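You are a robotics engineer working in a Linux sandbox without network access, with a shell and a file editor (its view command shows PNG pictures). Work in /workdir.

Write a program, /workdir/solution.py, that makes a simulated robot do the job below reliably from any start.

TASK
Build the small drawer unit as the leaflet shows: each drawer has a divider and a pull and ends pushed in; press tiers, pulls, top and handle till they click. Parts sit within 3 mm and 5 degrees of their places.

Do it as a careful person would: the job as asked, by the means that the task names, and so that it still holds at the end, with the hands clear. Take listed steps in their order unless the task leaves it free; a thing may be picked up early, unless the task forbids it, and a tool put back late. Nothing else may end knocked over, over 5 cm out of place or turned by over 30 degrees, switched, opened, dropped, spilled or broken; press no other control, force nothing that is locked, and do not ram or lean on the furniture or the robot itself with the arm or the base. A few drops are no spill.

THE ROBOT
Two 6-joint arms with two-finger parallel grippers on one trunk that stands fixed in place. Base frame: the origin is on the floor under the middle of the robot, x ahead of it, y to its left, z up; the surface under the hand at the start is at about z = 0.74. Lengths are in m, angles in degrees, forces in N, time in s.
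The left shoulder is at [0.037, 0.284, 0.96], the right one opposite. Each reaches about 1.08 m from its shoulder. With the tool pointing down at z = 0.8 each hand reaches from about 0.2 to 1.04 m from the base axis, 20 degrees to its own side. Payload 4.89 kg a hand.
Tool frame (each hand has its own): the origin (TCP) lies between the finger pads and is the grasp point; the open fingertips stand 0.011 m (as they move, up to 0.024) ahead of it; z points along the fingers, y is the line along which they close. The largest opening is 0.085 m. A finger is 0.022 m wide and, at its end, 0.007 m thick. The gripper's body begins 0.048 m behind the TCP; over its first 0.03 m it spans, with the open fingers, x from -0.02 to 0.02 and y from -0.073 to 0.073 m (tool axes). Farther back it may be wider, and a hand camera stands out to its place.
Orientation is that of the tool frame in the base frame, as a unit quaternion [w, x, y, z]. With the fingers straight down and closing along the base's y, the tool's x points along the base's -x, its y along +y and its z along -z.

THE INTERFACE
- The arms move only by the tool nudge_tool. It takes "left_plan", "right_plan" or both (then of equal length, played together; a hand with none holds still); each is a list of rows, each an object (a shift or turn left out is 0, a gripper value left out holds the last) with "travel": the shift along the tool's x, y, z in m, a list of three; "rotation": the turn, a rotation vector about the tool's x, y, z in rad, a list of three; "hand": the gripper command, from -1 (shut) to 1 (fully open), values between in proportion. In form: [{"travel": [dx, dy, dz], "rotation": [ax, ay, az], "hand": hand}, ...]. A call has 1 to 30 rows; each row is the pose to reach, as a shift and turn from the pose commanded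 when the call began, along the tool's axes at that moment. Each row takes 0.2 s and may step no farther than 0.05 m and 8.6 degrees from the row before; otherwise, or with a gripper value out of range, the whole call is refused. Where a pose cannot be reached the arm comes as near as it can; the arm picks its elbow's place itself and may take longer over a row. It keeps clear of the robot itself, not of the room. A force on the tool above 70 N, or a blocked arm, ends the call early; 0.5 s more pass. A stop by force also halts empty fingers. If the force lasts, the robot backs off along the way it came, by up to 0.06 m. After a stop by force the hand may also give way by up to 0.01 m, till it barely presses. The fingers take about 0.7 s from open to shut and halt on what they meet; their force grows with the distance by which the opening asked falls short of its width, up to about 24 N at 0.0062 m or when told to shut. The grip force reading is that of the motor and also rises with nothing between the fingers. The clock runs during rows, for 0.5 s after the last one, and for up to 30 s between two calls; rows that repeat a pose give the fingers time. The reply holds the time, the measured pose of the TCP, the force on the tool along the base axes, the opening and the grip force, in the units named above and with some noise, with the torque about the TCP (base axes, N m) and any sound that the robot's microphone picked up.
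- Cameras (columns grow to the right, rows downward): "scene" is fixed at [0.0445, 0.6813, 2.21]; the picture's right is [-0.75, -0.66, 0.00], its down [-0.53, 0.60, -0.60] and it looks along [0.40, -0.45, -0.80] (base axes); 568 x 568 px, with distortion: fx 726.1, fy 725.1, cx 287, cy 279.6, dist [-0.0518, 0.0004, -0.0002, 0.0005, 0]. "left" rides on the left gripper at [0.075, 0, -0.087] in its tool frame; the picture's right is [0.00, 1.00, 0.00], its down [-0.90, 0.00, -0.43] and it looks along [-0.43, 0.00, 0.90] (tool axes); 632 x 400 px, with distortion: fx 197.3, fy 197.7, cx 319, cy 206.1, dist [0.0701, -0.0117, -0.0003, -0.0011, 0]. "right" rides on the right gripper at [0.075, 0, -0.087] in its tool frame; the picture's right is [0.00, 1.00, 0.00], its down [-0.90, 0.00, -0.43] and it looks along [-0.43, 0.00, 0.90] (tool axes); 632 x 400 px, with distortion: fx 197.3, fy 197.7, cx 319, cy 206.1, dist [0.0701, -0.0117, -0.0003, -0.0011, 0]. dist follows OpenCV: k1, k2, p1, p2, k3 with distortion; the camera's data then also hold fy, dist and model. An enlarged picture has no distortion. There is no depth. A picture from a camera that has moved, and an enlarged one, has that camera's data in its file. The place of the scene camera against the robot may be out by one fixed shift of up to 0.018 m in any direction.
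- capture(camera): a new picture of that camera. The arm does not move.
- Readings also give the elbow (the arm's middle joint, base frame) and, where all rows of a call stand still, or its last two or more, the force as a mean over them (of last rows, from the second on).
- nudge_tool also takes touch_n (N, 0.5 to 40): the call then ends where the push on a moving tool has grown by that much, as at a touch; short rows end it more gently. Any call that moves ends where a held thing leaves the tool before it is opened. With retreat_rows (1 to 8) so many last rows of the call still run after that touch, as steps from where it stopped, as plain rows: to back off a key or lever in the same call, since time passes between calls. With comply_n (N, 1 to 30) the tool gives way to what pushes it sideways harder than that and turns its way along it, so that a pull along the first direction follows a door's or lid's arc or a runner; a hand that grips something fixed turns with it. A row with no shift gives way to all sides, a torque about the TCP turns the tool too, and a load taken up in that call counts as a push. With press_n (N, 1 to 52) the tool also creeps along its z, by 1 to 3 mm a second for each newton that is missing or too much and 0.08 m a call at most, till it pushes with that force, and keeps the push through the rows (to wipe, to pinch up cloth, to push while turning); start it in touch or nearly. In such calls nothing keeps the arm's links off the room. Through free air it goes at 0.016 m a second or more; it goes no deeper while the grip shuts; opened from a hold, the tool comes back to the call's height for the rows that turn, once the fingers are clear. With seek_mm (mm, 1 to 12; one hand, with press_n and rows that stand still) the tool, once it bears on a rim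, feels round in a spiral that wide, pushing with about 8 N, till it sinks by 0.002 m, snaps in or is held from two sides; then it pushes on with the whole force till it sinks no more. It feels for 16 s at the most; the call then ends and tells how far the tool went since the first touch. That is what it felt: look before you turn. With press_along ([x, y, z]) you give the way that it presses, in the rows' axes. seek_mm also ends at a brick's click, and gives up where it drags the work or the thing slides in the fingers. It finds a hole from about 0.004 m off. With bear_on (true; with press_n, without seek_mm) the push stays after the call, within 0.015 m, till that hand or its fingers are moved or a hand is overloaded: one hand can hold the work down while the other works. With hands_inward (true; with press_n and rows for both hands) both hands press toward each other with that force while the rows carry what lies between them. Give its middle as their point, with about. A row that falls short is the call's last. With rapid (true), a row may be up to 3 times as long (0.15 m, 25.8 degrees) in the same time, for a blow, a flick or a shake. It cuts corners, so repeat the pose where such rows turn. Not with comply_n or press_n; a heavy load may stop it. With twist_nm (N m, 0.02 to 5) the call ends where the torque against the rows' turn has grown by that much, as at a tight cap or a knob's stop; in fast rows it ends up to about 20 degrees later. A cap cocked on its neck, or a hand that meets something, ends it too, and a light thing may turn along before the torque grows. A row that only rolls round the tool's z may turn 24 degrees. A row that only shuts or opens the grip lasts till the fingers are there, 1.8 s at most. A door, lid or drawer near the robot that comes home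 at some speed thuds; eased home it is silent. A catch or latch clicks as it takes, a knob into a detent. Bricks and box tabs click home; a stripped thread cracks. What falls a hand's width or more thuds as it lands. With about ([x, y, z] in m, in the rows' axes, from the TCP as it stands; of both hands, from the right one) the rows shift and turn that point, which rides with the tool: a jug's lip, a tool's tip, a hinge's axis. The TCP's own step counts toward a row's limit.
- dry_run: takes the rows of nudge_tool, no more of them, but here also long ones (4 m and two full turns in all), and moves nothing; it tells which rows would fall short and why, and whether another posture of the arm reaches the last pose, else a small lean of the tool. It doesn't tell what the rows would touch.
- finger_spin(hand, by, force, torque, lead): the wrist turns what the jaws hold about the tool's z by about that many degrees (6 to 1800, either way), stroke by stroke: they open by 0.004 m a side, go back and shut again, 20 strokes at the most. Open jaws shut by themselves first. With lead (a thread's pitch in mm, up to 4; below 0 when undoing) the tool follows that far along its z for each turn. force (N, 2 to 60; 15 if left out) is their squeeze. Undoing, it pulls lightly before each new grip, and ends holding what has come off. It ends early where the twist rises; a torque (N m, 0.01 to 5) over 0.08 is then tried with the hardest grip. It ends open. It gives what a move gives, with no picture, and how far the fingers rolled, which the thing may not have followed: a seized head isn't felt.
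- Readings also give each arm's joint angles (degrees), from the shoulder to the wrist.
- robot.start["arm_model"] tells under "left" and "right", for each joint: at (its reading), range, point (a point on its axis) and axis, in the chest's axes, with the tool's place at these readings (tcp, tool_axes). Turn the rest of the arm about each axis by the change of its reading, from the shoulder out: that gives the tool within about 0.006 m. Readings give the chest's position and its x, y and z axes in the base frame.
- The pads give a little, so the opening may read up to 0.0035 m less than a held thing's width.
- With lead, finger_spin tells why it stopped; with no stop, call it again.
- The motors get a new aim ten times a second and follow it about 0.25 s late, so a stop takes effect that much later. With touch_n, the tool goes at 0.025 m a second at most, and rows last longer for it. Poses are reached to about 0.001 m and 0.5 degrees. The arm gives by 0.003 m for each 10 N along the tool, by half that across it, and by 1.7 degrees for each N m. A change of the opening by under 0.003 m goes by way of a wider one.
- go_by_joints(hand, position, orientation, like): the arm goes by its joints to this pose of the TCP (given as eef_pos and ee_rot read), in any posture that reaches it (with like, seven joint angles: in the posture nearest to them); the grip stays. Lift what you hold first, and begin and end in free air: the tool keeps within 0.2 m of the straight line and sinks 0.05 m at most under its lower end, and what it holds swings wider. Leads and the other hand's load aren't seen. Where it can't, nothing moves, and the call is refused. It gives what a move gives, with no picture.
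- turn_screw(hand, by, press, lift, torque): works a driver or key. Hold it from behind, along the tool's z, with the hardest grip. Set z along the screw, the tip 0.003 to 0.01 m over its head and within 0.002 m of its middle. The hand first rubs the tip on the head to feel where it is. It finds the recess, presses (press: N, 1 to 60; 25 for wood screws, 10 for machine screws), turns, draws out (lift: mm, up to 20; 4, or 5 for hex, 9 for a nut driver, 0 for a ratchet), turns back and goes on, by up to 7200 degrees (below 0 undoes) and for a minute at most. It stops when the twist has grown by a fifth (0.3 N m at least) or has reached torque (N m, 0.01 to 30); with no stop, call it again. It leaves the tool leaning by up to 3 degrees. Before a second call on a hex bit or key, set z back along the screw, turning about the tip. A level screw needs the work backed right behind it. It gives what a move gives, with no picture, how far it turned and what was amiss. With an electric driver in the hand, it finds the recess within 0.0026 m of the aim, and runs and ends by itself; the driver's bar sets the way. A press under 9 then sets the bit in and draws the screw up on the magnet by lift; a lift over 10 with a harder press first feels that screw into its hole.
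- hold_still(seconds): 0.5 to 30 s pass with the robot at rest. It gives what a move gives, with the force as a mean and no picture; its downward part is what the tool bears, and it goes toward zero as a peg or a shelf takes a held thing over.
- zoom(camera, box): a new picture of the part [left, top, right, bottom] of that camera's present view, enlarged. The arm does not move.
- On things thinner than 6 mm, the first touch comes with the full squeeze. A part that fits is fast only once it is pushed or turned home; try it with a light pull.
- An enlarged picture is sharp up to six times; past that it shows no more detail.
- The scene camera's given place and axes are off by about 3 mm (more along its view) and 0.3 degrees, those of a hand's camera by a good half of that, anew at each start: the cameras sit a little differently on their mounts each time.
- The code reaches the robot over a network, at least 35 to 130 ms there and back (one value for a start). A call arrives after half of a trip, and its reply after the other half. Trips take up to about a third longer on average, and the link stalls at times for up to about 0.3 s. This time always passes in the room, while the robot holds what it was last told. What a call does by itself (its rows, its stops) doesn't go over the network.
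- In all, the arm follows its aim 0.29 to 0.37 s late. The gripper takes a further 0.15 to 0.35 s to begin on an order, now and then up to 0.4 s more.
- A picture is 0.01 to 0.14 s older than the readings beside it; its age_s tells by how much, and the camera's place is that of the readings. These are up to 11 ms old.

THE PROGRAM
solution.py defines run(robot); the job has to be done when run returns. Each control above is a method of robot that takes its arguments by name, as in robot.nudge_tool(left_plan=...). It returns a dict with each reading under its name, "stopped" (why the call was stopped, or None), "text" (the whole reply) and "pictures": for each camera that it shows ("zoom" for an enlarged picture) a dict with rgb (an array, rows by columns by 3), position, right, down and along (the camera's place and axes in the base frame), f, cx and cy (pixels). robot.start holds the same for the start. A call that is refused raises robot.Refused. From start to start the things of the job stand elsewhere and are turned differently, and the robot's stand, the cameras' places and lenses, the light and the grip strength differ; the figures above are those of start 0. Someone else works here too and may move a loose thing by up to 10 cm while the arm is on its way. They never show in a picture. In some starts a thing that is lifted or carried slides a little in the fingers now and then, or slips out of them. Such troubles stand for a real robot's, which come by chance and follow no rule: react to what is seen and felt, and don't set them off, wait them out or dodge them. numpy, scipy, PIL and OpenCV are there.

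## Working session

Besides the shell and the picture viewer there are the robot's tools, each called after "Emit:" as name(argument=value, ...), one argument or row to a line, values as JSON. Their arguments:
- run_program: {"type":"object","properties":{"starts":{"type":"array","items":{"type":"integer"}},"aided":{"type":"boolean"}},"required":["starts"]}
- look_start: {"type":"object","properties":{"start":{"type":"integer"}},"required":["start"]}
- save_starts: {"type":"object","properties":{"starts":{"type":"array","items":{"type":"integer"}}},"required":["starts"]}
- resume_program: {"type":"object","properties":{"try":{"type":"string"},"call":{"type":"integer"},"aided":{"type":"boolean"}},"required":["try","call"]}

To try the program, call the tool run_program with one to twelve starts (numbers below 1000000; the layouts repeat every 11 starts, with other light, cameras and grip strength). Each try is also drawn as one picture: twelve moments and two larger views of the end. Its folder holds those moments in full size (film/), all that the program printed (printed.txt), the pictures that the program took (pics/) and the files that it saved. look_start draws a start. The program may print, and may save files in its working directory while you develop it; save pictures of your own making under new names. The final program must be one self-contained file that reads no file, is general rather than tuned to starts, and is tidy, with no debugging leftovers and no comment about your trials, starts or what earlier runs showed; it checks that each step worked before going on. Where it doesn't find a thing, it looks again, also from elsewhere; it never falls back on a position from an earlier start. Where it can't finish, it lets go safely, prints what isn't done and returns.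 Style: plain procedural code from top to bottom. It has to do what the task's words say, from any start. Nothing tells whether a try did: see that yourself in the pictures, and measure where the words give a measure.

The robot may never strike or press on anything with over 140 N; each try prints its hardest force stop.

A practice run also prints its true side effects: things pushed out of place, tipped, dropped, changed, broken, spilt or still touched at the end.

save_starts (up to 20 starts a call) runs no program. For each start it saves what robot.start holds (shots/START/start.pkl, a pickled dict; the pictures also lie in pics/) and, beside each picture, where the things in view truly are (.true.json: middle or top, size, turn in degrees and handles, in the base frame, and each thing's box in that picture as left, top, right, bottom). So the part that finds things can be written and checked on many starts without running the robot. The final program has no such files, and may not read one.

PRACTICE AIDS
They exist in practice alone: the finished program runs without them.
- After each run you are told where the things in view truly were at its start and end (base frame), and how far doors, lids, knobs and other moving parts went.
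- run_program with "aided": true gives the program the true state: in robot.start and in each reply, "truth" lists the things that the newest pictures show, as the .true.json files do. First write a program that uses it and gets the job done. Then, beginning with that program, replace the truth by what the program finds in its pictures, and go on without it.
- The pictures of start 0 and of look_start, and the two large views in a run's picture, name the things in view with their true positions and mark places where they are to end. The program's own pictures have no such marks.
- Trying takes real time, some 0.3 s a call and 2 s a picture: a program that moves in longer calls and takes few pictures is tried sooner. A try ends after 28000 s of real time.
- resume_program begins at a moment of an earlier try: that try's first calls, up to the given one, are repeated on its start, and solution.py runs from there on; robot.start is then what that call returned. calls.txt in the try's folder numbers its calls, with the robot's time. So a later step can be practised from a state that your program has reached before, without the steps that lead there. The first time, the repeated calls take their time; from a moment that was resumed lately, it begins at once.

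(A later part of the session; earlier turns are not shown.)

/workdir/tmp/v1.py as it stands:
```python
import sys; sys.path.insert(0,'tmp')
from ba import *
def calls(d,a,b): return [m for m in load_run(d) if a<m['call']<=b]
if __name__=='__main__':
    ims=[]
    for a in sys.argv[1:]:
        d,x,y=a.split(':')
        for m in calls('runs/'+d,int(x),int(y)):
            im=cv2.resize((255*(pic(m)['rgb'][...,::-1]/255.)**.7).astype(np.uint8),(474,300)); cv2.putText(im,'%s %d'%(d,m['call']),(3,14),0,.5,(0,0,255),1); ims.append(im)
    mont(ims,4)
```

```bash
cd /workdir && cat dev/p3_move.py; cat tmp/sum.py | head -40
```

```text
# ------------------------------------------------------------ keeping clear

@functools.lru_cache(maxsize=None)
def gripper_skin(millimetres):
    """Points on the gripper at an opening, and the extra room that each of them needs."""
    boxes, tip = gripper_boxes(millimetres * MM), tip_ahead(millimetres * MM)
    layers = [(boxes[boxes[:, 5] > tip - 0.01], 0.006, 0.0),
              (boxes[abs(boxes[:, 5] - tip + 0.04) < 0.01], 0.008, 0.0025),
              (boxes[boxes[:, 5] < tip - 0.05], 0.016, 0.005)]
    skins = [box_skin(some, step) for some, step, _ in layers]
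    return np.vstack(skins), np.repeat([extra for _, _, extra in layers], [len(skin) for skin in skins])


def gap_to_parts(points, parts, within=0.03):
    gaps = np.full(len(points), within)
    for part in parts:
        local = carry(inverse(part["pose"]), points)
        near = ((local > part["shape"]["low"] - within) & (local < part["shape"]["high"] + within)).all(1)
        if near.any():
            gaps[near] = np.minimum(gaps[near], box_distance(local[near], part["shape"]["boxes"]))
    return gaps


def gap_to_room(points):
    """The distance from what stands on the table and is no part."""
    heights = points[:, 2] - world["table"]
    levels = np.clip(heights / MAP_STEP, 0, world["room"].shape[2] - 1).astype(int)
    return np.hypot(map_value(world["room"], points, levels), np.maximum(0, heights - MAP_HEIGHT)) - 0.008


def arm_balls(hand, tool):
    """The arm and its hand as balls: their middles and radii."""
    joints = posture(hand, tool)[2]
    links = [np.linspace(a, b, count) for a, b, count in zip(joints, joints[1:], (8, 3, 8, 3, 3, 3))]
    radii = np.r_[[0.07] * 11, [0.05] * 8, [0.06] * 6, [0.045] * 3, 0.075, 0.035, 0.04]
    return np.vstack(links + [carry(tool, [(0, 0, -0.07), (0, 0, -0.005), (0.082, 0, -0.106)])]), radii


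def clearance(tool, opening, parts, load=None):
    """How near the hand, its wrist and its load come to the table, the room and the given parts."""
    points, extra = gripper_skin(round(opening / MM))
    if load is not None:
        points = np.vstack([points, carry(load["grip"], load["shape"]["skin"])])
        extra = np.r_[extra, np.zeros(len(points) - len(extra))]
    points = carry(tool, points)
    gaps = np.minimum(np.minimum(points[:, 2] - world["table"], gap_to_room(points)), gap_to_parts(points, parts))
    wrist = carry(tool, [(0, 0, -0.16), (0, 0, -0.2), (0, 0, -0.25)])
    return min((gaps - extra).min(), gap_to_room(wrist).min() - 0.05, gap_to_parts(wrist, parts, 0.1).min() - 0.05)


def gap_between_arms(hand, tool, other_tool):
    balls = []
    for each, frame in ((hand, tool), (OTHER[hand], other_tool)):
        middles, radii = arm_balls(each, frame)
        load = world["held"][each]
        if load is not None:
            skin = carry(frame @ load["grip"], load["shape"]["skin"][::7])
            middles, radii = np.vstack([middles, skin]), np.r_[radii, np.full(len(skin), 0.01)]
        balls.append((middles, radii))
    (first, first_radii), (second, second_radii) = balls
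    return (np.linalg.norm(first[:, None] - second, axis=2) - first_radii[:, None] - second_radii).min()


def reach_to(points):
    """How far, seen from above, points are from the nearer arm's base."""
    return np.min([np.linalg.norm((points - world["arms"][hand]["base"])[..., :2], axis=-1) for hand in HANDS], axis=0)


def strain(hand, tool):
    """A cost that rises toward the arm's limits, and is endless beyond them."""
    spare, roll, _ = posture(hand, tool)
    cost = np.maximum(0, 0.04 - spare) / 0.02 + np.maximum(0, np.abs(roll) - 100) / 100
    return np.where((spare < LEAST_SPARE) | (spare > 0.5) | (np.abs(roll) > 165), np.inf, cost)


# ------------------------------------------------------------------ routes

def lean_and_yaw(tool):
    """A tool's turn as a lean, a rotation vector that is level, after a yaw."""
    axis = np.cross(-UP, tool[:3, 2])
    lean = axis / (np.linalg.norm(axis) + 1e-12) * np.arccos(np.clip(-tool[2, 2], -1, 1))
    return lean, yaw_of(Rotation.from_rotvec(-lean).as_matrix() @ tool[:3, :3] @ DOWN)


def sweep(hand, start, goal):
    """Rows along a straight line, with the wrist rolling the way that keeps it inside its range."""
    (start_lean, start_yaw), (goal_lean, goal_yaw) = lean_and_yaw(start), lean_and_yaw(goal)
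    options = []
    for yaw in wrapped(goal_yaw - start_yaw) + np.array([0, -360, 360]):
        angle = np.hypot(yaw, np.degrees(np.linalg.norm(goal_lean - start_lean)))
        count = int(max(np.ceil(apart(start, goal)[0] / 0.04), np.ceil(angle / 7.5), 1))
        path = [pose(start[:3, 3] + share * (goal[:3, 3] - start[:3, 3]),
                     Rotation.from_rotvec(start_lean + share * (goal_lean - start_lean)).as_matrix()
                     @ tool_axes(start_yaw + share * yaw)) for share in np.arange(1, count + 1) / count]
        over_the_stop = np.abs(np.diff([posture(hand, tool)[1] for tool in [start] + path])).max() > 180
        options.append((over_the_stop, abs(yaw), path))
        if not over_the_stop:
            break
    return min(options, key=lambda option: option[:2])[2]


def within_reach(hand, tool):
    out = np.r_[tool[:2, 3] - world["arms"][hand]["base"][:2], 0]
    return shifted(tool, out / np.linalg.norm(out) * min(0, 1.1 * (posture(hand, tool)[0] - 0.9 * LEAST_SPARE)))


def route(hand, goal, opening):
    """The lowest path up, across and down to the goal that keeps clear of everything, or None."""
    start, load = world["aim"][hand], world["held"][hand]
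    parts = others_than(load)
    needs = [min(0.012, clearance(end, opening, parts, load) - 0.002) for end in (start, goal)]
    lowest = min(start[2, 3], goal[2, 3])
    for height in (lowest, *(max(start[2, 3], goal[2, 3]) + np.array([0, 0.025, 0.05, 0.08, 0.12, 0.17, 0.23]))):
        tops = [within_reach(hand, shifted(end, max(0, height - end[2, 3]) * UP)) for end in (start, goal)]
        across = [within_reach(hand, tool) for tool in sweep(hand, *tops)]
        path, last = [], start
        for tool in straight(start, tops[0]) + across + straight(tops[1], goal):
            if apart(last, tool)[0] > 0.2 * MM or apart(last, tool)[1] > 0.05:
                path += straight(last, tool, 0.048, 8.3)
                last = tool
        checks = [start] + path
        checks = checks[1:] + [between(a, b, 0.5) for a, b in zip(checks, checks[1:])]
        if all(clearance(tool, opening, parts, load) >= min(
                need + 0.3 * np.linalg.norm((tool - end)[:2, 3]) + 0.002 * max(0, apart(tool, end)[1] - 2)
                for need, end in zip(needs + [0.012], (start, goal, tool))) for tool in checks):
            return path[:-1] + [between(([start] + path)[-2], goal, 0.8), goal] if path else [goal]
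    return None


def resting_tool(hand):
    return pose((0.6, 0.4 * SIDE[hand], world["table"] + 0.32), tool_axes(0))


def travel(hand, goal, opening=None):
    """Takes a hand to a pose in free air; the other hand gives way if it has to."""
    other = OTHER[hand]
    for blocked in (False, True):
        path = route(hand, goal, max(opening_of(hand), opening or 0))
        if path is None:
            raise RuntimeError("no free way for the %s hand" % hand)
        gaps = [gap_between_arms(hand, tool, world["aim"][other]) for tool in [world["aim"][hand]] + path]
        if blocked or gaps[-1] < 0.03 or min(gaps) < min(0.03, gaps[0]):
            retreat = route(other, resting_tool(other), opening_of(other))
            if retreat is None or play({other: retreat}) and "the other arm" not in world["reply"]["text"]:
                raise RuntimeError("the %s hand could not give way" % other)
        stopped = play({hand: path}, opening)
        if not stopped or "the other arm" not in world["reply"]["text"]:
            break
    if stopped:
        raise RuntimeError("the %s hand was stopped on its way: %s" % (hand, stopped))


def viewpoint(hand, parts, earlier=()):
    """The cost and the pose of a hand whose camera sees the parts well, unlike in earlier pictures, or None."""
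    point = np.mean([centre_of(part) for part in parts], axis=0)
    other = OTHER[hand]
    lens = {"hand": hand, "f": 200.0, "cx": 316, "cy": 200, "rgb": np.zeros((400, 632))}
    options, tilts = [], (25, 0, -15, 45) if earlier else (25, 0)
    for distance, tilt, yaw in itertools.product((0.31, 0.36, 0.42), tilts, range(0, 360, 30)):
        tool = viewing_pose(point, yaw, tilt, distance)
        if (np.isinf(strain(hand, tool)) or SIDE[hand] * tool[1, 3] < -0.18
                or gap_between_arms(hand, tool, world["aim"][other]) < 0.05
                or clearance(tool, opening_of(hand), others_than()) < 0.015):
            continue
        view = dict(lens, tools={hand: tool, other: tool_at(other)})
        shares = [len(edge_samples([part], np.eye(4), view, 4)[0]) * 4 / len(part["shape"]["points"]) for part in parts]
        shift, angle = apart(world["aim"][hand], tool)
        sameness = sum(np.exp(6 * (camera_of(view)[:3, 2] @ camera_of(picture)[:3, 2] - 1)) for picture in earlier)
        effort = 0.3 * shift + 0.001 * angle + 0.2 * strain(hand, tool)
        sight = 0.3 * np.log(np.array(shares) + 0.02).mean() + 0.004 * tilt * (not earlier) - 2 * distance
        options.append((effort - sight + sameness, tool))
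    return min(options, key=lambda option: option[0], default=None)


def watch(hand, parts):
    best = viewpoint(hand, parts)
    if best:
        travel(hand, best[1])


# ------------------------------------------------------------------ grasps

def pinch_sites(kind):
    """Where fingertips may close on an upright part: their middle in mm, the axis, the width, and a cost."""
    sites = {
        "tier": [((side * 47.5, y, 18), 0, 3, abs(y) / 30) for side in (-1, 1) for y in (4, -16, 24)]
        + [((x, 63.5, 18), 1, 3, 0.3 + abs(x) / 30) for x in (0, -20, 20)],
        "drawer": [((x, -61.8, 7), 1, 2.4, abs(x) / 30) for x in (0, -24, 24)]
        + [((x, 61.8, 10), 1, 2.4, 1 + abs(x) / 30) for x in (0, -20, 20)]
        + [((side * 43.8, y, 10), 0, 2.4, abs(y) / 30) for side in (-1, 1) for y in (-10, -30, 34)],
        "pull": [((0, 0, 3), 1, 24, 0), ((0, -9.5, 3), 0, 13.3, 2), ((0, 7, 3), 0, 31.8, 1)],
        "divider": [((x, 0, 14), 1, 2.9, abs(x) / 15) for x in (0, -12, 12, -22, 22)] + [((0, 0, 21), 1, 2.9, 3)],
        "tray": [((x, side * 63.5, 5), 1, 3, abs(x) / 30) for side in (-1, 1) for x in (0, -20, 20)]
        + [((side * 47.5, y, 5), 0, 3, abs(y) / 40) for side in (-1, 1) for y in (-22, 22)],
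        "handle": [((0, 0, 19), 0, 71.4, 0)] + [((x, 0, 27), 1, 10.6, 3 + abs(x) / 15) for x in (0, -12, 12)]}
    return sites[kind]


def rescue_sites(kind):
    """Where a fallen part may be pinched, from whatever side: the middle in mm, the axis, the width."""
    posts = [((x, y, 8), 1, 12) for x in (-62.5, 62.5) for y in (-59, 59)]
    sites = {
        "tier": posts + [((side * 47.5, y, z), 0, 3) for side in (-1, 1) for y in (-25, 0, 25) for z in (22, 32)]
        + [((x, 63.5, 26), 1, 3) for x in (-22, 0, 22)] + [((x, -48, 1.5), 2, 3) for x in (-20, 20)],
        "drawer": [((side * 43.8, y, 18), 0, 2.4) for side in (-1, 1) for y in (-35, -10, 36)]
        + [((x, side * 61.8, 14), 1, 2.4) for side in (-1, 1) for x in (-22, 0, 22)],
        "pull": [((0, 7, 9), 0, 31.8), ((0, -5, 9), 0, 13.5), ((0, 0, 9), 1, 24), ((0, -3, 9), 2, 17.8)],
        "divider": [((x, 0, 15), 2, 30) for x in (-30, -20, -10, 10, 20, 30)]
        + [((x, 0, 15), 1, 2.9) for x in (-28, 0, 28)],
        "tray": posts + [((x, side * 63.5, 8), 1, 3) for side in (-1, 1) for x in (-22, 0, 22)]
        + [((side * 47.5, y, 8), 0, 3) for side in (-1, 1) for y in (-25, 25)],
        "handle": [((0, 0, 28), 0, 71.4), ((0, 0, 36), 1, 10.6), ((0, 0, 36), 2, 9.3)]}
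    return sites[kind]


def make_grasps(kind, trials):
    """The trials (the fingertips' middle, the tool's axes, a width and a cost) at which the open fingers fit."""
    grasps = []
    for tip, axes, width, cost in trials:
        opening = min(FULL_OPENING, (width + 11) * MM)
        tool = pose(tip * MM - axes[:, 2] * tip_ahead(width * MM), axes)
        points, extra = gripper_skin(round(opening / MM))
        if (box_distance(carry(tool, points), SHAPES[kind]["boxes"]) - extra / 2).min() > 0.0012:
            grasps.append({"tool": tool, "width": width * MM, "opening": opening, "cost": cost})
    return grasps


@functools.lru_cache(maxsize=None)
def grasps_of(kind):
    """The tool poses, in the part's frame, at which an upright part is taken."""
    trials = []
    for (point, axis, width, cost), yaw, tilt in itertools.product(pinch_sites(kind), (0, 180), range(-60, 61, 5)):
        tip = point + 9 * abs(np.sin(np.radians(tilt))) * UP
        trials.append((tip, tool_axes(yaw + 90 * (axis == 0), tilt), width, cost))
    return make_grasps(kind, trials)


@functools.lru_cache(maxsize=None)
def rescue_grasps_of(kind, flat):
    """Grasps on a fallen part. A flat one is aimed at higher up, since the fingertips then feel their way down."""
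    trials = []
    for (point, axis, width), side, angle in itertools.product(rescue_sites(kind), (-1, 1), range(0, 360, 15)):
        across = side * np.eye(3)[axis]
        along = turn(across, angle) @ np.roll(across, 1)
        axes = np.c_[np.cross(across, along), across, along]
        trials += [(point + depth * along, axes, width, 2 - depth / 3) for depth in (-1.5, 2, 5)[not flat:]]
    return make_grasps(kind, trials)


def loose_grasps_on(part):
    """Grasps round the whole of a part from any side, which can only serve to shift it."""
    shape, trials = part["shape"], []
    for yaw, tilt, aside in itertools.product(range(0, 360, 15), range(-40, 41, 20), (-8, 0, 8)):
        axes = part["pose"][:3, :3].T @ tool_axes(yaw, tilt)
        across = (shape["skin"] - shape["middle"]) / MM @ axes[:, 1]
        if np.ptp(across) < 70:
            tip = shape["middle"] / MM + axes @ (aside, (across.min() + across.max()) / 2, 1)
            trials.append((tip, axes, np.ptp(across) - 3, abs(aside) / 8))
    return make_grasps(part["kind"], trials)


def lies_flat(part):
    return bool(np.ptp(carry(part["pose"], part["shape"]["corners"])[:, 2]) < 0.009)


def lifted(part, place, tool):
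    """The tool drawn up along its pads, till its fingertips are over the part at that place and all loose parts."""
    top = max(carry(place, part["shape"]["corners"])[:, 2].max() + 0.012, world["table"] + 0.068)
    way = UP - tool[2, 1] * tool[:3, 1]
    return shifted(tool, way / max(way[2], 0.3) * max(0.02, top - carry(tool, gripper_skin(20)[0])[:, 2].min()))


def fingers_fit(part, place, grasp, parts):
    """Whether the open hand gets down to its grasp on a part at that place, and up again."""
    tool = place @ grasp["tool"]
    top, with_part = lifted(part, place, tool), parts + [dict(part, pose=place)]
    return all(clearance(between(tool, top, share), grasp["opening"], with_part if share else parts) > 0.0016
               for share in (0, 0.3, 0.6, 1))


def ways_to_pick(part, rescue, grasps=None):
    """The hands that may take a part, their grasps, and what each pair costs. Setbacks shuffle the costs a little."""
    if holder_of(part):
        return [holder_of(part)], [dict(part["grasp"], tool=inverse(part["grip"]))], np.zeros((1, 1))
    if grasps is None:
        grasps = grasps_of(part["kind"]) + (rescue_grasps_of(part["kind"], lies_flat(part)) if rescue else [])
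    grasps = [grasp for grasp in grasps if lean_of(part["pose"] @ grasp["tool"]) < 62]
    picks = part["pose"] @ np.reshape([grasp["tool"] for grasp in grasps], (-1, 4, 4))
    either = np.array([grasp["cost"] for grasp in grasps]) + lean_of(picks) / 20
    costs = np.array([either + 2 * np.maximum(0, -SIDE[hand] * picks[:, 1, 3])
                      + np.maximum(strain(hand, picks), strain(hand, shifted(picks, 0.07 * UP))) for hand in HANDS])
    return HANDS, grasps, costs + world["rng"].random(costs.shape) * max(0, world["setbacks"] - 1)


def picks_of(part, grasps=None):
    """The hands and grasps, the best first, at which the fingers get at a part however it lies."""
    hands, grasps, costs = ways_to_pick(part, True, grasps)
    for h, g in zip(*np.unravel_index(np.argsort(costs, axis=None), costs.shape)):
        if np.isinf(costs[h, g]):
            break
        if holder_of(part) or fingers_fit(part, part["pose"], grasps[g], others_than(part)):
            yield hands[h], grasps[g]


def plan_move(part, places, steepest=62, on_the_way=np.eye(4), extra=0.0, rescue=False):
    """The best hand, grasp and place for taking a part to one of the places, or None."""
    hands, grasps, pick_costs = ways_to_pick(part, rescue)
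    tools = np.reshape([grasp["tool"] for grasp in grasps], (-1, 4, 4))
    picks, puts = part["pose"] @ tools, np.array(places)[:, None] @ tools
    hovers = (np.array(places) @ on_the_way)[:, None] @ tools
    swings = np.arccos(np.clip(((picks[..., :3, :3] * puts[..., :3, :3]).sum((-1, -2)) - 1) / 2, -1, 1))
    leans = np.where(lean_of(puts) < steepest + 12 * bool(holder_of(part)), lean_of(puts), np.inf)
    costs = np.array([cost + np.reshape(extra, (-1, 1)) + swings / 7 + leans / 30
                      + np.maximum(strain(hand, puts), strain(hand, shifted(hovers, 0.06 * UP)))
                      for hand, cost in zip(hands, pick_costs)])
    parts, can_pick, tests = others_than(part), {}, 0
    for index in np.argsort(costs, axis=None):
        h, p, g = np.unravel_index(index, costs.shape)
        if np.isinf(costs[h, p, g]) or tests > 600:
            break
        if g not in can_pick:
            can_pick[g] = holder_of(part) or fingers_fit(part, part["pose"], grasps[g], parts)
        if can_pick[g]:
            tests += 1
            if all(fingers_fit(part, place, grasps[g], parts) for place in (places[p], places[p] @ on_the_way)):
                return {"hand": hands[h], "grasp": grasps[g], "place": places[p], "cost": costs[h, p, g]}
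    return None


def hands_fit(part, first, second, gap=0.007):
    """Whether one hand can come to its grasp on a part, and leave it again, while the other one holds its own."""
    for still, moving in ((first, second), (second, first)):
        points, boxes = gripper_skin(round(moving["opening"] / MM))[0], gripper_boxes(still["opening"])
        for back in (0, 0.015, 0.04, 0.08):
            skin = carry(moving["tool"] @ pose(-back * UP), points)
            if (box_distance(carry(inverse(still["tool"]), skin), boxes).min() < gap
                    or back and box_distance(skin, part["shape"]["boxes"]).min() < 0.0016):
                return False
    return True


def meeting_place(part, giver, first, second):
    """A pose of the part in the air at which both hands, each from its own side, have their grasps on it, or None."""
    places = np.tile(np.eye(4), (20000, 1, 1))
    places[:, :3, :3] = Rotation.random(len(places), 0).as_matrix()
    middles = world["rng"].uniform((0.68, -0.2, 0.12), (0.9, 0.2, 0.34), (len(places), 3)) + world["table"] * UP
    places[:, :3, 3] = middles - places[:, :3, :3] @ part["shape"]["middle"]
    costs = 6 * middles[:, 2] + 30 * np.maximum(0, 0.12 - table_margin(middles))
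    for hand, grasp in ((giver, first), (OTHER[giver], second)):
        tools = places @ grasp["tool"]
        costs += strain(hand, tools) + strain(hand, tools @ pose(-0.15 * UP)) + (lean_of(tools) / 45) ** 2
        costs[(lean_of(tools) > 72) | (SIDE[hand] * tools[:, 1, 2] > -0.3)] = np.inf
    load, parts = dict(part, grip=inverse(first["tool"])), others_than(part)
    for index in np.argsort(costs)[:40]:
        gaps = (clearance(places[index] @ grasp["tool"], grasp["opening"], parts, held)
                for grasp, held in ((first, load), (second, None)))
        if np.isfinite(costs[index]) and min(gaps) > 0.02:
            return places[index]
    return None


def plan_handover(part):
    """A way to pick a part up as it lies and to pass it to the other hand, which takes it by its top, or None."""
    seconds = [grasp for grasp in grasps_of(part["kind"]) if round(lean_of(grasp["tool"])) in (0, 15, 30, 45)]
    seconds.sort(key=lambda grasp: grasp["cost"] + lean_of(grasp["tool"]) / 12)
    for (hand, first), second in itertools.product(itertools.islice(picks_of(part), 40), seconds):
        if -0.8 < second["tool"][:3, 2] @ first["tool"][:3, 2] < 0.6 and hands_fit(part, first, second):
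            place = meeting_place(part, hand, first, second)
            if place is not None:
                return {"hand": hand, "grasp": first, "place": place, "second": second}
    return None
import sys,re,glob,ast
# one line per move
for d in sorted(sum((glob.glob(f'/workdir/runs/{a}*') for a in sys.argv[1:] if not a.startswith('-')),[])):
    L=open(d+'/log.txt').read().split('\n'); print('##',d.split('/')[-1],L[-2][:40]); out=[]; cur=None
    for l in L:
        if l.startswith('== state'): call=l.split()[2]
        if l.startswith(('>> advance','>> take_stock','>> push_in')): cur=dict(t='@'+call+' '+l[3:].replace('advance ','')[:50],e=[],n=0,x=''); out.append(cur)
        if cur is None: continue
        if l.startswith('>> pick_up'): a=ast.literal_eval(l[11:]); cur['t']+=' [%s %s t%d w%g]'%(a[0],a[1][0],a[3],a[5])
        m=re.match(r'  fit\d+ (.*) \[.*\] e([\d.]+) c([\d.]+)',l)
        if m: cur['e'].append((float(m[2]),float(m[3])))
        if l.startswith('<< refit_in_hand'):
            v=ast.literal_eval(l[17:])
            if max(map(abs,v[:3]))>2.5 or max(map(abs,v[3:]))>1.5: cur['x']+=' SLID'+str(v)
        if "'touch_n': 3" in l: cur['n']+=1
        if 'heard' in l: cur['x']+=' '+l[l.index('heard:')+7:]
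        if 'seek_mm' in l: cur['x']+=' SEEK'
        elif 'STOP:' in l and 'changed by as much' not in l: cur['x']+=' '+l.split()[0]+l[l.index('STOP:'):][:90]
        if l.startswith('>> press'): cur['x']+=' PRESS'
        if l.startswith('>> set_down'): cur['x']+=' down'+str([round(v) for v in ast.literal_eval(l[12:])[1][:2]])
        if l.startswith('<< inspect'): v=ast.literal_eval(l[11:])[1]; cur['x']+=' ok' if max(map(abs,v))<1.2 else ' off'+str(v)
        if l.startswith('PRINT'): cur['x']+=' !'+l[6:]
        if l.startswith('<< drawers_out'): cur['x']+=' out'+str([round(-1-v[1],1) for v in ast.literal_eval(l[15:])])
        if l.startswith('<< survey'): cur['x']+=' lost'+str([n for n,p in ast.literal_eval(l[10:]) if p is None])
    for c in out:
        plain=c['n']<=1 and c['x'].strip() in('ok','snap ok') and min(c['e'])[0]>.5
        if '-a' in sys.argv or not plain: print(c['t'],'n%d'%c['n'],'e%.2f c%.2f'%(min(c['e'])[0],min(v for _,v in c['e'])) if c['e'] else '',c['x'])
```

```bash
cd /workdir && ls runs/036_start62 | grep -v -E "^state_|^fit" ; tail -60 runs/036_start62/log.txt | cut -c1-220
```

```text
calls.txt
film
film.png
log.txt
meta.pkl
pics
printed.txt
solution.py
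== state 513 recover real 1727
>> take_stock None
#514 t1076.8 r[7] [599.3, -400.3, 1059.9] F[-0.1, -0.2, 0.1] o0.2   
#515 t1079.7 l[11] [599.8, 398.3, 1060.7] F[-0.1, 1.0, -0.5] o0.1   
>> survey 
#516 t1082.4 l[10] [776.4, 358.9, 1020.1] F[0.1, -0.2, 0.1] o0.1 r[10] [775.1, -160.4, 1020.4] F[0.5, 0.9, 0.5] o0.2   
#519 t1084.4 l[5] [895.1, 360.6, 1023.4] F[1.3, 0.1, 0.3] o0.1 r[5] [894.0, -159.4, 1022.5] F[1.1, -0.1, 0.4] o0.2   
#522 t1087.3 l[9] [891.6, 101.5, 1021.1] F[-0.1, -0.5, 0.1] o0.1 r[9] [896.2, -420.3, 1021.6] F[-0.2, -0.4, 0.3] o0.2   
#525 t1089.5 l[6] [774.6, 98.5, 1021.9] F[0.1, 0.0, -0.4] o0.1 r[6] [774.8, -420.9, 1018.1] F[-0.8, 0.0, -0.3] o0.2   
  best grey tier 1 q0.53
  best rack 1 q0.86
  best handle 1 q0.68
<< survey [('grey tier', [749.0, 5.0, 740.0, -90]), ('rack', [865.0, 196.0, 740.0, -75]), ('handle', [803.0, 39.0, 746.0, -65])]
== state 527 handle real 1763
>> advance handle
>> tug ('handle', [0.0, 45.0, 0.0])
<< tug False
>> drag ('handle', [0.0, 45.0, 0.0])
<< drag False
>> tug ('handle', [22.5, 39.0, 0.0])
<< tug False
>> drag ('handle', [22.5, 39.0, 0.0])
PRINT Trouble: no free way for the left hand
  File "solution.py", line 1915, in drag
    ~~~~~~^^^^^^^^^^^^^^^^^^^^^^^^^^^^^^^^^^^
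    try: return _tr(*a,**k)
  File "solution.py", line 1021, in travel

== state 527 recover real 1776
>> take_stock None
#528 t1107.1 l[11] [600.3, 400.9, 1058.7] F[0.4, -0.9, -1.2] o0.1   
#529 t1109.3 r[7] [600.5, -398.8, 1059.4] F[-0.3, 0.6, -0.2] o0.2   
>> survey 
#530 t1112.0 l[10] [775.2, 361.2, 1017.3] F[-0.0, 0.2, 0.1] o0.1 r[10] [773.2, -157.8, 1019.2] F[0.4, 0.3, 0.1] o0.2   
#533 t1114.2 l[6] [893.6, 360.2, 1020.0] F[0.2, 0.2, 0.1] o0.1 r[6] [893.2, -160.4, 1022.6] F[0.8, -0.0, 0.5] o0.2   
#536 t1117.0 l[9] [895.7, 99.3, 1022.4] F[0.0, -0.9, 0.2] o0.1 r[9] [896.3, -420.2, 1020.3] F[-0.2, -0.7, -0.2] o0.2   
#539 t1119.2 l[6] [776.1, 100.7, 1020.3] F[-0.6, -0.1, -0.2] o0.1 r[6] [774.9, -420.6, 1020.3] F[-1.0, -0.0, -0.3] o0.2   
  best grey tier 1 q0.53
  best rack 1 q0.86
  best handle 1 q0.68
<< survey [('grey tier', [749.0, 5.0, 740.0, -90]), ('rack', [865.0, 196.0, 740.0, -75]), ('handle', [803.0, 40.0, 746.0, -65])]
== state 541 handle real 1812
>> advance handle
>> tug ('handle', [0.0, 45.0, 0.0])
<< tug False
>> drag ('handle', [0.0, 45.0, 0.0])
<< drag False
>> tug ('handle', [22.5, 39.0, 0.0])
<< tug False
>> drag ('handle', [22.5, 39.0, 0.0])
PRINT Trouble: no free way for the left hand
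  File "solution.py", line 1915, in drag
    ~~~~~~^^^^^^^^^^^^^^^^^^^^^^^^^^^^^^^^^^^
    try: return _tr(*a,**k)
  File "solution.py", line 1021, in travel

#542 t1137.6 l[11] [599.8, 399.8, 1059.5] F[-0.2, 0.7, -0.3] o0.1   
#543 t1139.7 r[7] [599.9, -400.6, 1060.9] F[0.5, 0.3, 0.2] o0.2   
PRINT Not done: handle, pushing the drawers in
== end real 1844
```

```bash
cd /workdir && cat dev/off.py; cat tmp/t20.py | head -40; cat dev/build.py; cat dev/slip.py; ls runs/036_start62/state_* | tail -8
```

```text
# offline helpers
import sys,pickle,json,glob,numpy as np,cv2
def load_code(*parts):
    g={}
    exec(compile(''.join(open(f'/workdir/dev/{p}.py').read()+'\n\n' for p in parts),'code','exec'),g)
    return g
def truth(s):
    t=json.load(open(f'/workdir/shots/{s%11}/pics/000_scene.true.json'))['things']
    for c in('left','right'):
        for u in json.load(open(f'/workdir/shots/{s%11}/pics/000_{c}.true.json'))['things']:
            if not any(v['name']==u['name'] and np.allclose(v['centre'],u['centre'],atol=.002) for v in t): t.append(u)
    return t
class Fake:
    def __init__(s,start): s.start=start
def survey(g,s):
    d=pickle.load(open(f'/workdir/runs/007_start{s}/survey.pkl','rb'))
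    g['begin'](Fake(d['start'])); return d['pics']
def overlay(g,pic,parts,k=2,gamma=.7):
    im=cv2.resize((255*(pic['rgb']/255.)**gamma).astype(np.uint8)[...,::-1],None,fx=k,fy=k,interpolation=cv2.INTER_CUBIC).copy()
    for part in parts:
        if part['pose'] is None: continue
        P,uv,n=g['edge_samples']([part],np.eye(4),pic,1)
        if len(P)<2: continue
        st,pl=g['edge_peaks'](pic,uv,n,3); a=(st*np.exp(-.5*(pl/.8)**2)).max(1)
        for p,o in zip(uv,a):
            cv2.circle(im,tuple(np.round(((p+.5)*k-.5)*4).astype(int)),3,(0,255,0) if o>.35 else (0,0,255),-1,cv2.LINE_AA,2)
    return im
def mont(ims,n,out='/workdir/tmp/a.png'):
    h=max(i.shape[0] for i in ims); w=max(i.shape[1] for i in ims)
    W=np.zeros((h*((len(ims)+n-1)//n),w*n,3),np.uint8)
    for j,im in enumerate(ims):
        if im.ndim==2: im=np.dstack([im]*3)
        W[h*(j//n):h*(j//n)+im.shape[0],w*(j%n):w*(j%n)+im.shape[1]]=im
    cv2.imwrite(out,W)
def plan_view(g,w,title='',extra=(),k=380):
    A=g['AREA']; h=(w['room']==0).sum(2)
    im=np.dstack([np.clip(h*3+(h>0)*40,0,255),(w['margin']>0)*70,(w['margin']>0)*70]).astype(np.uint8)
    im=cv2.resize(im,None,fx=k*.005,fy=k*.005,interpolation=cv2.INTER_NEAREST)
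    C=dict(yellow=(0,220,220),purple=(220,0,160),grey=(170,170,170),white=(255,255,255),teal=(120,220,0),wood=(0,110,200))
    def px(P): return np.round((P[:,1::-1]-(A[2],A[0]))*k*4).astype(np.int32)
    for p in list(w['parts'])+list(extra):
        if p['pose'] is None: continue
        c=C.get(p['colour'],(0,0,255))
        cv2.polylines(im,[cv2.convexHull(px(g['carry'](p['pose'],p['shape']['corners'])))],True,c,1,cv2.LINE_AA,2)
        if p['kind'] in('tier','drawer','pull'): cv2.polylines(im,[px(g['carry'](p['pose'],[(0,0,0),(0,-.04,0)]))],False,c,1,cv2.LINE_AA,2)
    for y in(-.42,.42): cv2.circle(im,tuple(map(int,px(np.array([[.06,y,0]]))[0])),int(.925*k*4),(0,160,0),1,cv2.LINE_AA,2)
    cv2.putText(im,title,(3,18),0,.6,(0,0,255),2); return im
import zlib
def state(g,path):
    w=pickle.loads(zlib.decompress(open(path,'rb').read())); g['world'].clear(); g['world'].update(w)
    for p in w['parts']: p['shape']=g['SHAPES'][p['kind']]
    rep={}
    for h in('left','right'):
        T=w['aim'][h]; q=g['Rotation'].from_matrix(T[:3,:3]).as_quat(); rep.update({h+'_eef_pos':T[:3,3],h+'_ee_rot':np.roll(q,1),h+'_force':[0,0,0],h+'_opening':w['held'][h]['grasp']['width'] if w['held'][h] else .014})
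    g['world']['reply']=w.get('last_reply',rep)
def runpic(g,f,hand,opening=.085):
    p=json.load(open(f[:-4]+'.json')); p['rgb']=cv2.imread(f)[...,::-1].copy()
    U,_,V=np.linalg.svd(np.array([p['right'],p['down'],p['along']]).T); p['given']=g['pose'](p['position'],U@V); p['hand']=hand
    p['grippers']=[(p['given']@g['inverse'](g['pose'](g['CAMERA_AT'],g['CAMERA_AXES'])),opening)]; return p

ALL=('p1_base','p2_see','p3_move','p4_find','p5_job','p6_build')
import sys; sys.path.insert(0,'tmp')
from rc import *
# for every accepted recognition in a run: room gap, view spread, face visibility
for d in sorted(glob.glob('runs/%s*'%sys.argv[1])):
    L=open(d+'/log.txt').read().split('\n'); S=sorted(int(f[-7:-4]) if f[-8]=='_' else int(f[-8:-4]) for f in glob.glob(d+'/state_*.pkl'))
    M=pickle.load(open(d+'/meta.pkl','rb'))
    for i,l in enumerate(L):
        m=re.match(r'== state (\d+) recognise (.*) real',l)
        if not m: continue
        res=next((x for x in L[i:] if x.startswith('<< recognise')),'None')
        if res.endswith('recognise None') or res=='None': continue
        c=int(m[1]); a=eval(next(x for x in L[i:] if x.startswith('>> recognise'))[13:])
        nxt=[s for s in S if s>=c]
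        pics=[x for x in M if x['call']<=c][-4:]
        for s in nxt[:2]:
            state(g,d+'/state_%03d.pkl'%s); p=named(m[2])
            if p['pose'] is not None: break
        else: continue
        cen=centre_of(p); err=min([np.linalg.norm(cen*1000-t[0]) for t in a[1]]+[999])
        rays=np.array([camera_of(x)[:3,3]-cen for x in pics]); rays/=np.linalg.norm(rays,axis=1,keepdims=True)
        gr=gap_to_room(carry(p['pose'],p['shape']['skin']))
        print(d[5:],c,m[2],'err %3.0f'%err,np.round(cen*1000),'reach %.2f'%reach_to(cen),'room med %.3f'%np.median(gr),'spread %.0f'%np.degrees(np.arccos(min(1,(rays@rays.T).min()))),'face %.2f'%np.abs(rays@p['pose'][:3,1]).max())
import sys,base64,glob
# usage: build.py tail [try call]
parts=['p1_base','p2_see','p3_move','p4_find','p5_job','p6_build']
import os
s='\n\n'.join(open(f'/workdir/dev/{p}.py').read() for p in parts if os.path.exists(f'/workdir/dev/{p}.py'))
if sys.argv[1]!='final':
    st='None'; call=0
    if len(sys.argv)>2:
        call=int(sys.argv[3]); st=repr(base64.b64encode(open(glob.glob(f'/workdir/runs/{sys.argv[2]}*/state_{call:03d}.pkl')[0],'rb').read()).decode())
    s+=f'\n\nRESUME_CALL={call}\nRESUME_STATE={st}\n'+open('/workdir/dev/dbg.py').read()+open(f'/workdir/dev/{sys.argv[1]}.py').read()
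open('/workdir/solution.py','w').write(s); compile(s,'s','exec')
CHANCE=dict(tier=.2,drawer=.25,pull=.3,divider=.35,tray=.45,handle=.55); CAP[0]=3000
_seen=set(); _r=[None]
class Slippy(Spy):
    def nudge_tool(s,**k):
        f=Spy.__getattr__(s,'nudge_tool'); keys=list(k)
        if len(keys)==1 and len(k[keys[0]])>=6 and _travel[0]:
            h=keys[0][:-5]; p=world['held'][h]
            if p is not None and p['name'] not in _seen:
                _seen.add(p['name'])
                if _r[0].random()<CHANCE[p['kind']]:
                    rows=[dict(r) for r in k[keys[0]]]; u=_r[0].random(); n=0 if u<.3 else len(rows)-3 if u<.5 else int(_r[0].integers(0,len(rows)-2)); rows=rows[:n+5]
                    rows[n]['hand']=min(1,2*(opening_of(h)+.007)/FULL_OPENING-1); log('PRINT DROP',p['name'],n)
                    f(**{keys[0]:rows}); f(**{keys[0]:[{'hand':min(1,2*(p['grasp']['width']+.012)/FULL_OPENING-1)}]})
                    return dict(f(**{keys[0]:[{'hand':-1}]}),stopped='the held thing left the tool')
        return f(**k)
_travel=[0]; _tr=travel
def travel(*a,**k):
    _travel[0]=1
    try: return _tr(*a,**k)
    finally: _travel[0]=0
_skip=[]; _std=still_to_do
def still_to_do(): return [s for s in _std() if (s[0],s[1] and s[1]['name']) not in _skip]
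_adv1=advance; _cnt=collections.Counter()
class Skip(Exception): pass
def advance(w,b):
    key=(w,b and b['name']); _cnt[key]+=1
    if w in('pull','divider') and (_cnt[key]>8 or world['setbacks']>3) and not any(world['held'].values()):
        bad=[p for p in world['parts'] if p['kind']==w and not p['placed'] and (p['astray'] or p['pose'] is None)]
        log('PRINT SKIP',key,[p['name'] for p in bad]); _skip.append(key); world['parts'][:]=[p for p in world['parts'] if not any(p is q for q in bad[:1])]; return
    return _adv1(w,b)
_run=run
def run(robot):
    _r[0]=np.random.default_rng(int(robot.start['pictures']['left']['rgb'].sum())+1)
    robot=Slippy(robot)
    try:
        _run(robot)
    except Exception: log(traceback.format_exc()); _print('CRASH')
    log('== end real %.0f'%(time.time()-_t0))
runs/036_start62/state_452.pkl
runs/036_start62/state_461.pkl
runs/036_start62/state_476.pkl
runs/036_start62/state_485.pkl
runs/036_start62/state_499.pkl
runs/036_start62/state_513.pkl
runs/036_start62/state_527.pkl
runs/036_start62/state_541.pkl
```

```bash
cd /workdir && python tmp/sum.py 036_start61 036_start62 | cut -c1-260; grep -n "did not close" -B25 runs/036_start61/log.txt | cut -c1-200 | tail -45
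```

```text
## 036_start61 == end real 2263
@0 take_stock None n0   lost[]
@21 grey tier [purple tier l t0 w3] n1 e0.88 c0.77  down[720, 210]
@33 grey tier [grey tier r t0 w3] n1 e0.70 c0.83  down[740, 40]
@45 drawer [drawer 3 r t0 w2.4] n2 e0.52 c0.66  ok
@110 drawer [drawer 1 r t0 w2.4] n2 e0.55 c0.59  ok
@143 divider [divider 3 l t0 w2.9] n0 e0.89 c0.85  !DROP divider 3 6 !Trouble: the left hand was stopped on its way: the held thing left the tool
@152 take_stock None n0 e0.81 c0.94  lost['divider 3']
@176 divider n1 e0.61 c0.75  !Trouble: the divider 3 is not seen after shifting it
@190 take_stock None n0 e0.83 c0.96  lost['divider 3']
@212 divider n1 e0.64 c0.69 
@226 divider n1 e0.67 c0.70 
@240 divider [divider 3 l t0 w30] n1 e0.71 c0.60 
@268 yellow tier [yellow tier l t0 w3] n1 e0.62 c0.68  ok PRESS snap ok
@291 drawer [drawer 2 r t0 w2.4] n0 e0.85 c1.00  !DROP drawer 2 20 thud !Trouble: the right hand was stopped on its way: the held thing left the tool
@300 take_stock None n0 e0.75 c1.00  lost['drawer 2']
@323 drawer [drawer 2 r t20 w2.4] n2 e0.54 c0.76  ok
@372 top tray [top tray l t5 w3] n1 e0.71 c0.64  off[-0.6, 0.4, 2.0, 0.03, 0.09, 0.09] PRESS snap ok
@395 handle [handle l t10 w71.4] n0 e0.81 c0.84  !DROP handle 9 !Trouble: the left hand was stopped on its way: the held thing left the tool
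@403 take_stock None n0 e0.65 c0.99  lost['handle']
@426 handle [handle l t13 w71.4] n0 e0.61 c0.66  !Trouble: the fingers did not close on the handle
@431 take_stock None n0 e0.38 c0.20  lost['handle']
@479 handle n0   !Trouble: no handle is to be seen
@479 take_stock None n0 e0.38 c0.44  lost['handle']
@525 handle n0   !Trouble: no handle is to be seen
@525 take_stock None n0 e0.26 c0.44  lost['handle']
@573 handle n0   !Trouble: no handle is to be seen
@573 take_stock None n0 e0.23 c0.29  lost['handle']
@621 handle n0   !Trouble: no handle is to be seen !Not done: handle, pushing the drawers in
## 036_start62 == end real 1844
@0 take_stock None n0   lost[]
@21 grey tier [yellow tier r t0 w3] n0 e0.87 c0.95  down[690, -240] !DROP yellow tier 0 !Trouble: the right hand was stopped on its way: the held thing left the tool
@29 take_stock None n0 e0.82 c0.97  lost['yellow tier']
@52 grey tier [yellow tier r t0 w3] n1 e0.74 c0.92  down[690, -240]
@64 grey tier [grey tier r t0 w3] n1 e0.71 c0.90  down[740, 10]
@76 drawer [drawer 1 r t0 w2.4] n2 e0.59 c0.68  ok
@93 pull [pull 1 r t0 w24] n0 e0.72 c0.94  !DROP pull 1 0 !Trouble: the right hand was stopped on its way: the held thing left the tool
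@101 take_stock None n0 e0.73 c0.94  lost['pull 1']
@125 pull [pull 1 r t0 w24] n0 e0.74 c0.83 
@140 pull n1 e0.74 c0.81  down[840, -120]
@167 divider [divider 2 l t0 w2.9] n1 e0.66 c0.80  off[-0.1, 0.6, 0.1, 1.25, 0.26, 0.03]
@183 purple tier [purple tier l t0 w3] n0 e0.87 c0.94  !DROP purple tier 4 !Trouble: the left hand was stopped on its way: the held thing left the tool
@191 take_stock None n0 e0.74 c0.88  lost['purple tier']
@227 purple tier [purple tier l t7 w3] n1 e0.00 c0.00  snap ok
@242 drawer [drawer 3 r t0 w2.4] n2 e0.59 c0.60  ok
@310 drawer [drawer 2 r t0 w2.4] n2 e0.64 c0.65  ok
@344 divider [divider 3 l t10 w2.9] n0 e0.91 c0.92  !DROP divider 3 0 !Trouble: the left hand was stopped on its way: the held thing left the tool
@353 take_stock None n0 e0.81 c0.81  lost['divider 3']
@376 divider [top tray r t20 w3] n1 e0.74 c0.86  down[855, -180]
@388 divider n1 e0.89 c0.90 
@401 divider [divider 3 l t0 w30] n1 e0.78 c0.92 
@429 top tray [top tray r t0 w3] n1 e0.78 c0.68  off[-0.4, -0.3, 1.8, -0.03, -0.05, -0.05] PRESS snap ok
@452 handle [handle l t15 w71.4] n0 e0.84 c0.80  !DROP handle 6 thud !Trouble: the left hand was stopped on its way: the held thing left the tool
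@461 take_stock None n0 e0.65 c0.97  lost['handle']
@485 handle n0   !Trouble: no free way for the left hand
@485 take_stock None n0   lost[]
@499 handle n0   !Trouble: no free way for the left hand
@499 take_stock None n0   lost[]
@513 handle n0   !Trouble: no free way for the left hand
@513 take_stock None n0   lost[]
@527 handle n0   !Trouble: no free way for the left hand
@527 take_stock None n0   lost[]
@541 handle n0   !Trouble: no free way for the left hand !Not done: handle, pushing the drawers in
669-== state 418 hunt handle real 1580
670->> hunt handle
671-<< likely_spots [[710.0, 35.0, 863.0], [715.0, -30.0, 744.0], [930.0, 170.0, 744.0], [695.0, 95.0, 772.0]]
672-#419 t892.6 l[8] [574.8, 35.6, 1013.2] F[0.3, 0.9, -0.2] o0.0   
673-#421 t896.9 l[15] [710.2, 40.8, 1064.1] F[0.5, 0.3, 0.1] o0.0   
674-#423 t900.5 r[12] [620.9, -118.0, 957.4] F[-0.6, -0.3, 0.7] o35.2   
675-#425 t904.2 r[13] [798.7, -119.0, 958.3] F[0.1, 0.3, 0.2] o35.2   
676-== state 426 recognise handle real 1603
677->> recognise ([710.0, 35.0, 863.0], [([692.0, 25.0, 891.0], -90.0, 119)])
678-<< likely_spots [[710.0, 35.0, 877.0], [715.0, -30.0, 744.0], [600.0, -80.0, 758.0], [935.0, 175.0, 751.0]]
679-  fit114 handle ['l', 'l', 'r', 'r'] e0.65 c0.99 [192, 129, 244, 176] [-0.0, 0.0, 0.0, 0.0, 0.0, 0.01]
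680-<< fit_freely ([0.65, 0.99, 388.84], [692.4, 25.2, 891.6], [-0.01, -0.89, -0.46], 'gap', 0.4, True)
681-<< fit_freely  likeness 1.05
682-<< recognise ([692.4, 25.2, 891.6], 'up', [-0.01, -0.89, -0.46], 'top tray')
683-<< hunt ([692.4, 25.2, 891.6], 'up', [-0.01, -0.89, -0.46], 'yaw', -89, 'TRUE', [([692.0, 25.0, 891.0], -90.0, 119)])
684-== state 426 handle real 1608
685->> advance handle
686->> hand_over ('handle', 'left', [688.8, -181.1, 891.9, -3.78, 58.97, -111.15], [0.0, -13.2, 24.5, -58.11, 58.11, 75.73], [0.0, 0.0, 51.3, 0.0, 180.0, 0.0])
687->> pick_up ('handle', 'left', 'tilt', 13, 'w', 71.4, [0.0, -13.0, 24.0], 0.0)
688-#427 t913.8 l[15] [701.8, 25.4, 942.9] F[0.6, 0.3, 0.0] o83.4   
689-  fit115 grey tier+purple tier+yellow tier+top tray ['l'] e0.77 c0.66 [685] [0.2, -0.0, 0.1, 0.0, 0.0, -0.05]
690-  fit116 handle ['l'] e0.61 c0.92 [223] [-0.2, -0.6, 0.3, 0.0, 0.0, -0.18]
691-#429 t916.7 l[10] [701.9, 25.3, 900.9] F[0.4, 0.5, 0.1] o83.4 {'touch_n': 5}  
692-#430 t922.4 l[1] [702.2, 24.8, 902.0] F[0.1, 0.2, 2.4] o75.4   
693-#431 t924.3 l[1] [701.9, 24.9, 901.5] F[-0.2, -0.2, 0.5] o82.1   
694:PRINT Trouble: the fingers did not close on the handle
```

```bash
cd /workdir && sed -n 694,790p runs/036_start61/log.txt | grep -v "^#" | cut -c1-220; cat tmp/rc.py; ls runs/036_start61/fit11[4-9]*
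```

```text
PRINT Trouble: the fingers did not close on the handle
    ~~~~~~~^^^^^^^^^^^^
    r=f(*a,**k)
    close_on(hand, part, grasp)
  File "solution.py", line 1593, in close_on

== state 431 recover real 1635
>> take_stock None
>> survey 
  best grey tier 1 q0.41
  best rack 1 q0.83
<< survey [('grey tier', [745.0, 36.0, 741.0, -90]), ('rack', [839.0, 203.0, 741.0, -80]), ('handle', None)]
== state 446 hunt handle real 1662
>> hunt handle
<< likely_spots [[705.0, 35.0, 856.0], [720.0, -25.0, 744.0], [600.0, -15.0, 758.0], [930.0, 170.0, 744.0]]
== state 454 recognise handle real 1686
>> recognise ([705.0, 35.0, 856.0], [([692.0, 27.0, 891.0], -90.0, 119)])
<< likely_spots [[710.0, 30.0, 877.0], [710.0, -35.0, 744.0], [655.0, 60.0, 912.0], [930.0, 175.0, 744.0]]
  fit117 handle ['l', 'r', 'l', 'l'] e0.42 c0.91 [234, 52, 123, 114] [-0.0, 0.0, -0.0, -0.0, -0.0, 0.01]
<< fit_freely ([0.42, 0.91, 179.18], [691.9, 24.4, 893.8], [0.42, -0.83, -0.38], 'gap', -1.2, True)
<< recognise None
== state 462 recognise handle real 1713
>> recognise ([720.0, -25.0, 744.0], [])
<< likely_spots [[700.0, 50.0, 877.0], [715.0, -25.0, 744.0], [930.0, 170.0, 744.0], [600.0, -25.0, 758.0]]
  fit118 handle ['r', 'r', 'r', 'r'] e0.79 c1.00 [41, 60, 120, 62] [-0.0, -0.0, 0.0, -0.0, 0.0, 0.0]
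<< fit_freely ([0.79, 1.0, 183.09], [744.7, 2.0, 749.3], [-0.0, -1.0, -0.08], 'gap', -1.5, True)
<< fit_freely  likeness 0.56
<< recognise None
== state 471 recognise handle real 1744
>> recognise ([600.0, -15.0, 758.0], [])
<< likely_spots [[710.0, 30.0, 870.0], [710.0, -35.0, 751.0], [1025.0, 435.0, 835.0], [930.0, 170.0, 744.0]]
  fit119 handle ['r', 'l', 'l', 'l'] e0.38 c0.58 [168, 208, 60, 104] [-0.0, -0.0, -0.0, -0.0, 0.0, 0.0]
<< fit_freely ([0.38, 0.58, 172.09], [591.7, -26.3, 766.2], [0.0, 0.01, -1.0], 'gap', 5.2, True)
<< recognise None
== state 479 recognise handle real 1772
>> recognise ([930.0, 170.0, 744.0], [])
<< likely_spots [[705.0, 35.0, 856.0], [720.0, -25.0, 744.0], [600.0, -15.0, 758.0], [1050.0, 440.0, 835.0]]
  fit120 handle ['l', 'r', 'l', 'r'] e0.47 c0.20 [75, 96, 31, 68] [0.0, 0.0, -0.0, -0.0, 0.01, -0.0]
<< fit_freely ([0.47, 0.2, 112.59], [887.3, 198.2, 752.3], [0.03, 1.0, -0.0], 'gap', -7.9, True)
<< recognise None
<< hunt None
== state 479 handle real 1777
>> advance handle
PRINT Trouble: no handle is to be seen
    advance(*steps[0])
  File "solution.py", line 2346, in advance
  File "solution.py", line 2279, in g
  File "solution.py", line 2110, in advance

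== state 479 recover real 1777
>> take_stock None
>> survey 
  best grey tier 1 q0.42
  best rack 1 q0.83
<< survey [('grey tier', [745.0, 36.0, 741.0, -90]), ('rack', [839.0, 203.0, 741.0, -80]), ('handle', None)]
== state 493 hunt handle real 1806
>> hunt handle
<< likely_spots [[705.0, 35.0, 856.0], [1075.0, 440.0, 828.0], [720.0, -25.0, 744.0], [690.0, 95.0, 772.0]]
== state 501 recognise handle real 1829
>> recognise ([705.0, 35.0, 856.0], [([692.0, 27.0, 891.0], -90.0, 119)])
<< likely_spots [[710.0, 30.0, 884.0], [1075.0, 440.0, 828.0], [775.0, 0.0, 905.0], [715.0, -35.0, 744.0]]
  fit121 handle ['l', 'l', 'l', 'l'] e0.56 c0.75 [171, 152, 156, 83] [-0.0, 0.0, -0.0, -0.01, 0.0, -0.0]
<< fit_freely ([0.57, 0.75, 273.63], [699.3, 25.9, 881.6], [-0.01, -1.0, 0.07], 'gap', -1.4, True)
# replays 'recognise' states
import sys,re,time; sys.path.insert(0,'tmp')
from v1 import *
def recs(d):
    L=open(d+'/log.txt').read().split('\n'); out=[]
    for i,l in enumerate(L):
        m=re.match(r'== state (\d+) recognise (.*) real',l)
        if m:
            x=next(x for x in L[i:] if x.startswith('>> recognise')); f=next((x for x in L[i:] if x.startswith('<< fit_freely')),'')
            a=eval(x[13:]); out.append((int(m[1]),m[2],np.array(a[0])/1000,a[1],f[14:]))
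    return out
_M={}
def setup(d,c,name):
    state(g,d+'/state_%03d.pkl'%c); part=named(name)
    if d not in _M: _M[d]=load_run(d)
    M=_M[d]; upto=[m for m in M if m['call']<=c]
    far=[m for m in upto if abs(m['f']/M[0]['f']-1)<.06][-8:]
    part['pose']=None
    return part,[pic(m) for m in far],[pic(m) for m in upto[-4:]]
def get(a):
    d,c=a.split(':'); d='runs/'+d; c,name,spot,true,was=next(h for h in recs(d) if h[0]==int(c))
    return setup(d,c,name)+(spot,true,was)
def evim(v): return np.uint8(127+127*np.clip(v['rgb'],-1,1))
def crop(p,im,c,k,w=200,h=160):
    u,v=(k*pixels(p,c)).astype(int); im=cv2.copyMakeBorder(im,400,400,400,400,0); u=np.clip(u,0,im.shape[1]-800)+400; v=np.clip(v,0,im.shape[0]-800)+400; return im[v-h:v+h,u-w:u+w]
runs/036_start61/fit114.jpg
runs/036_start61/fit115.jpg
runs/036_start61/fit116.jpg
runs/036_start61/fit117.jpg
runs/036_start61/fit118.jpg
runs/036_start61/fit119.jpg
```

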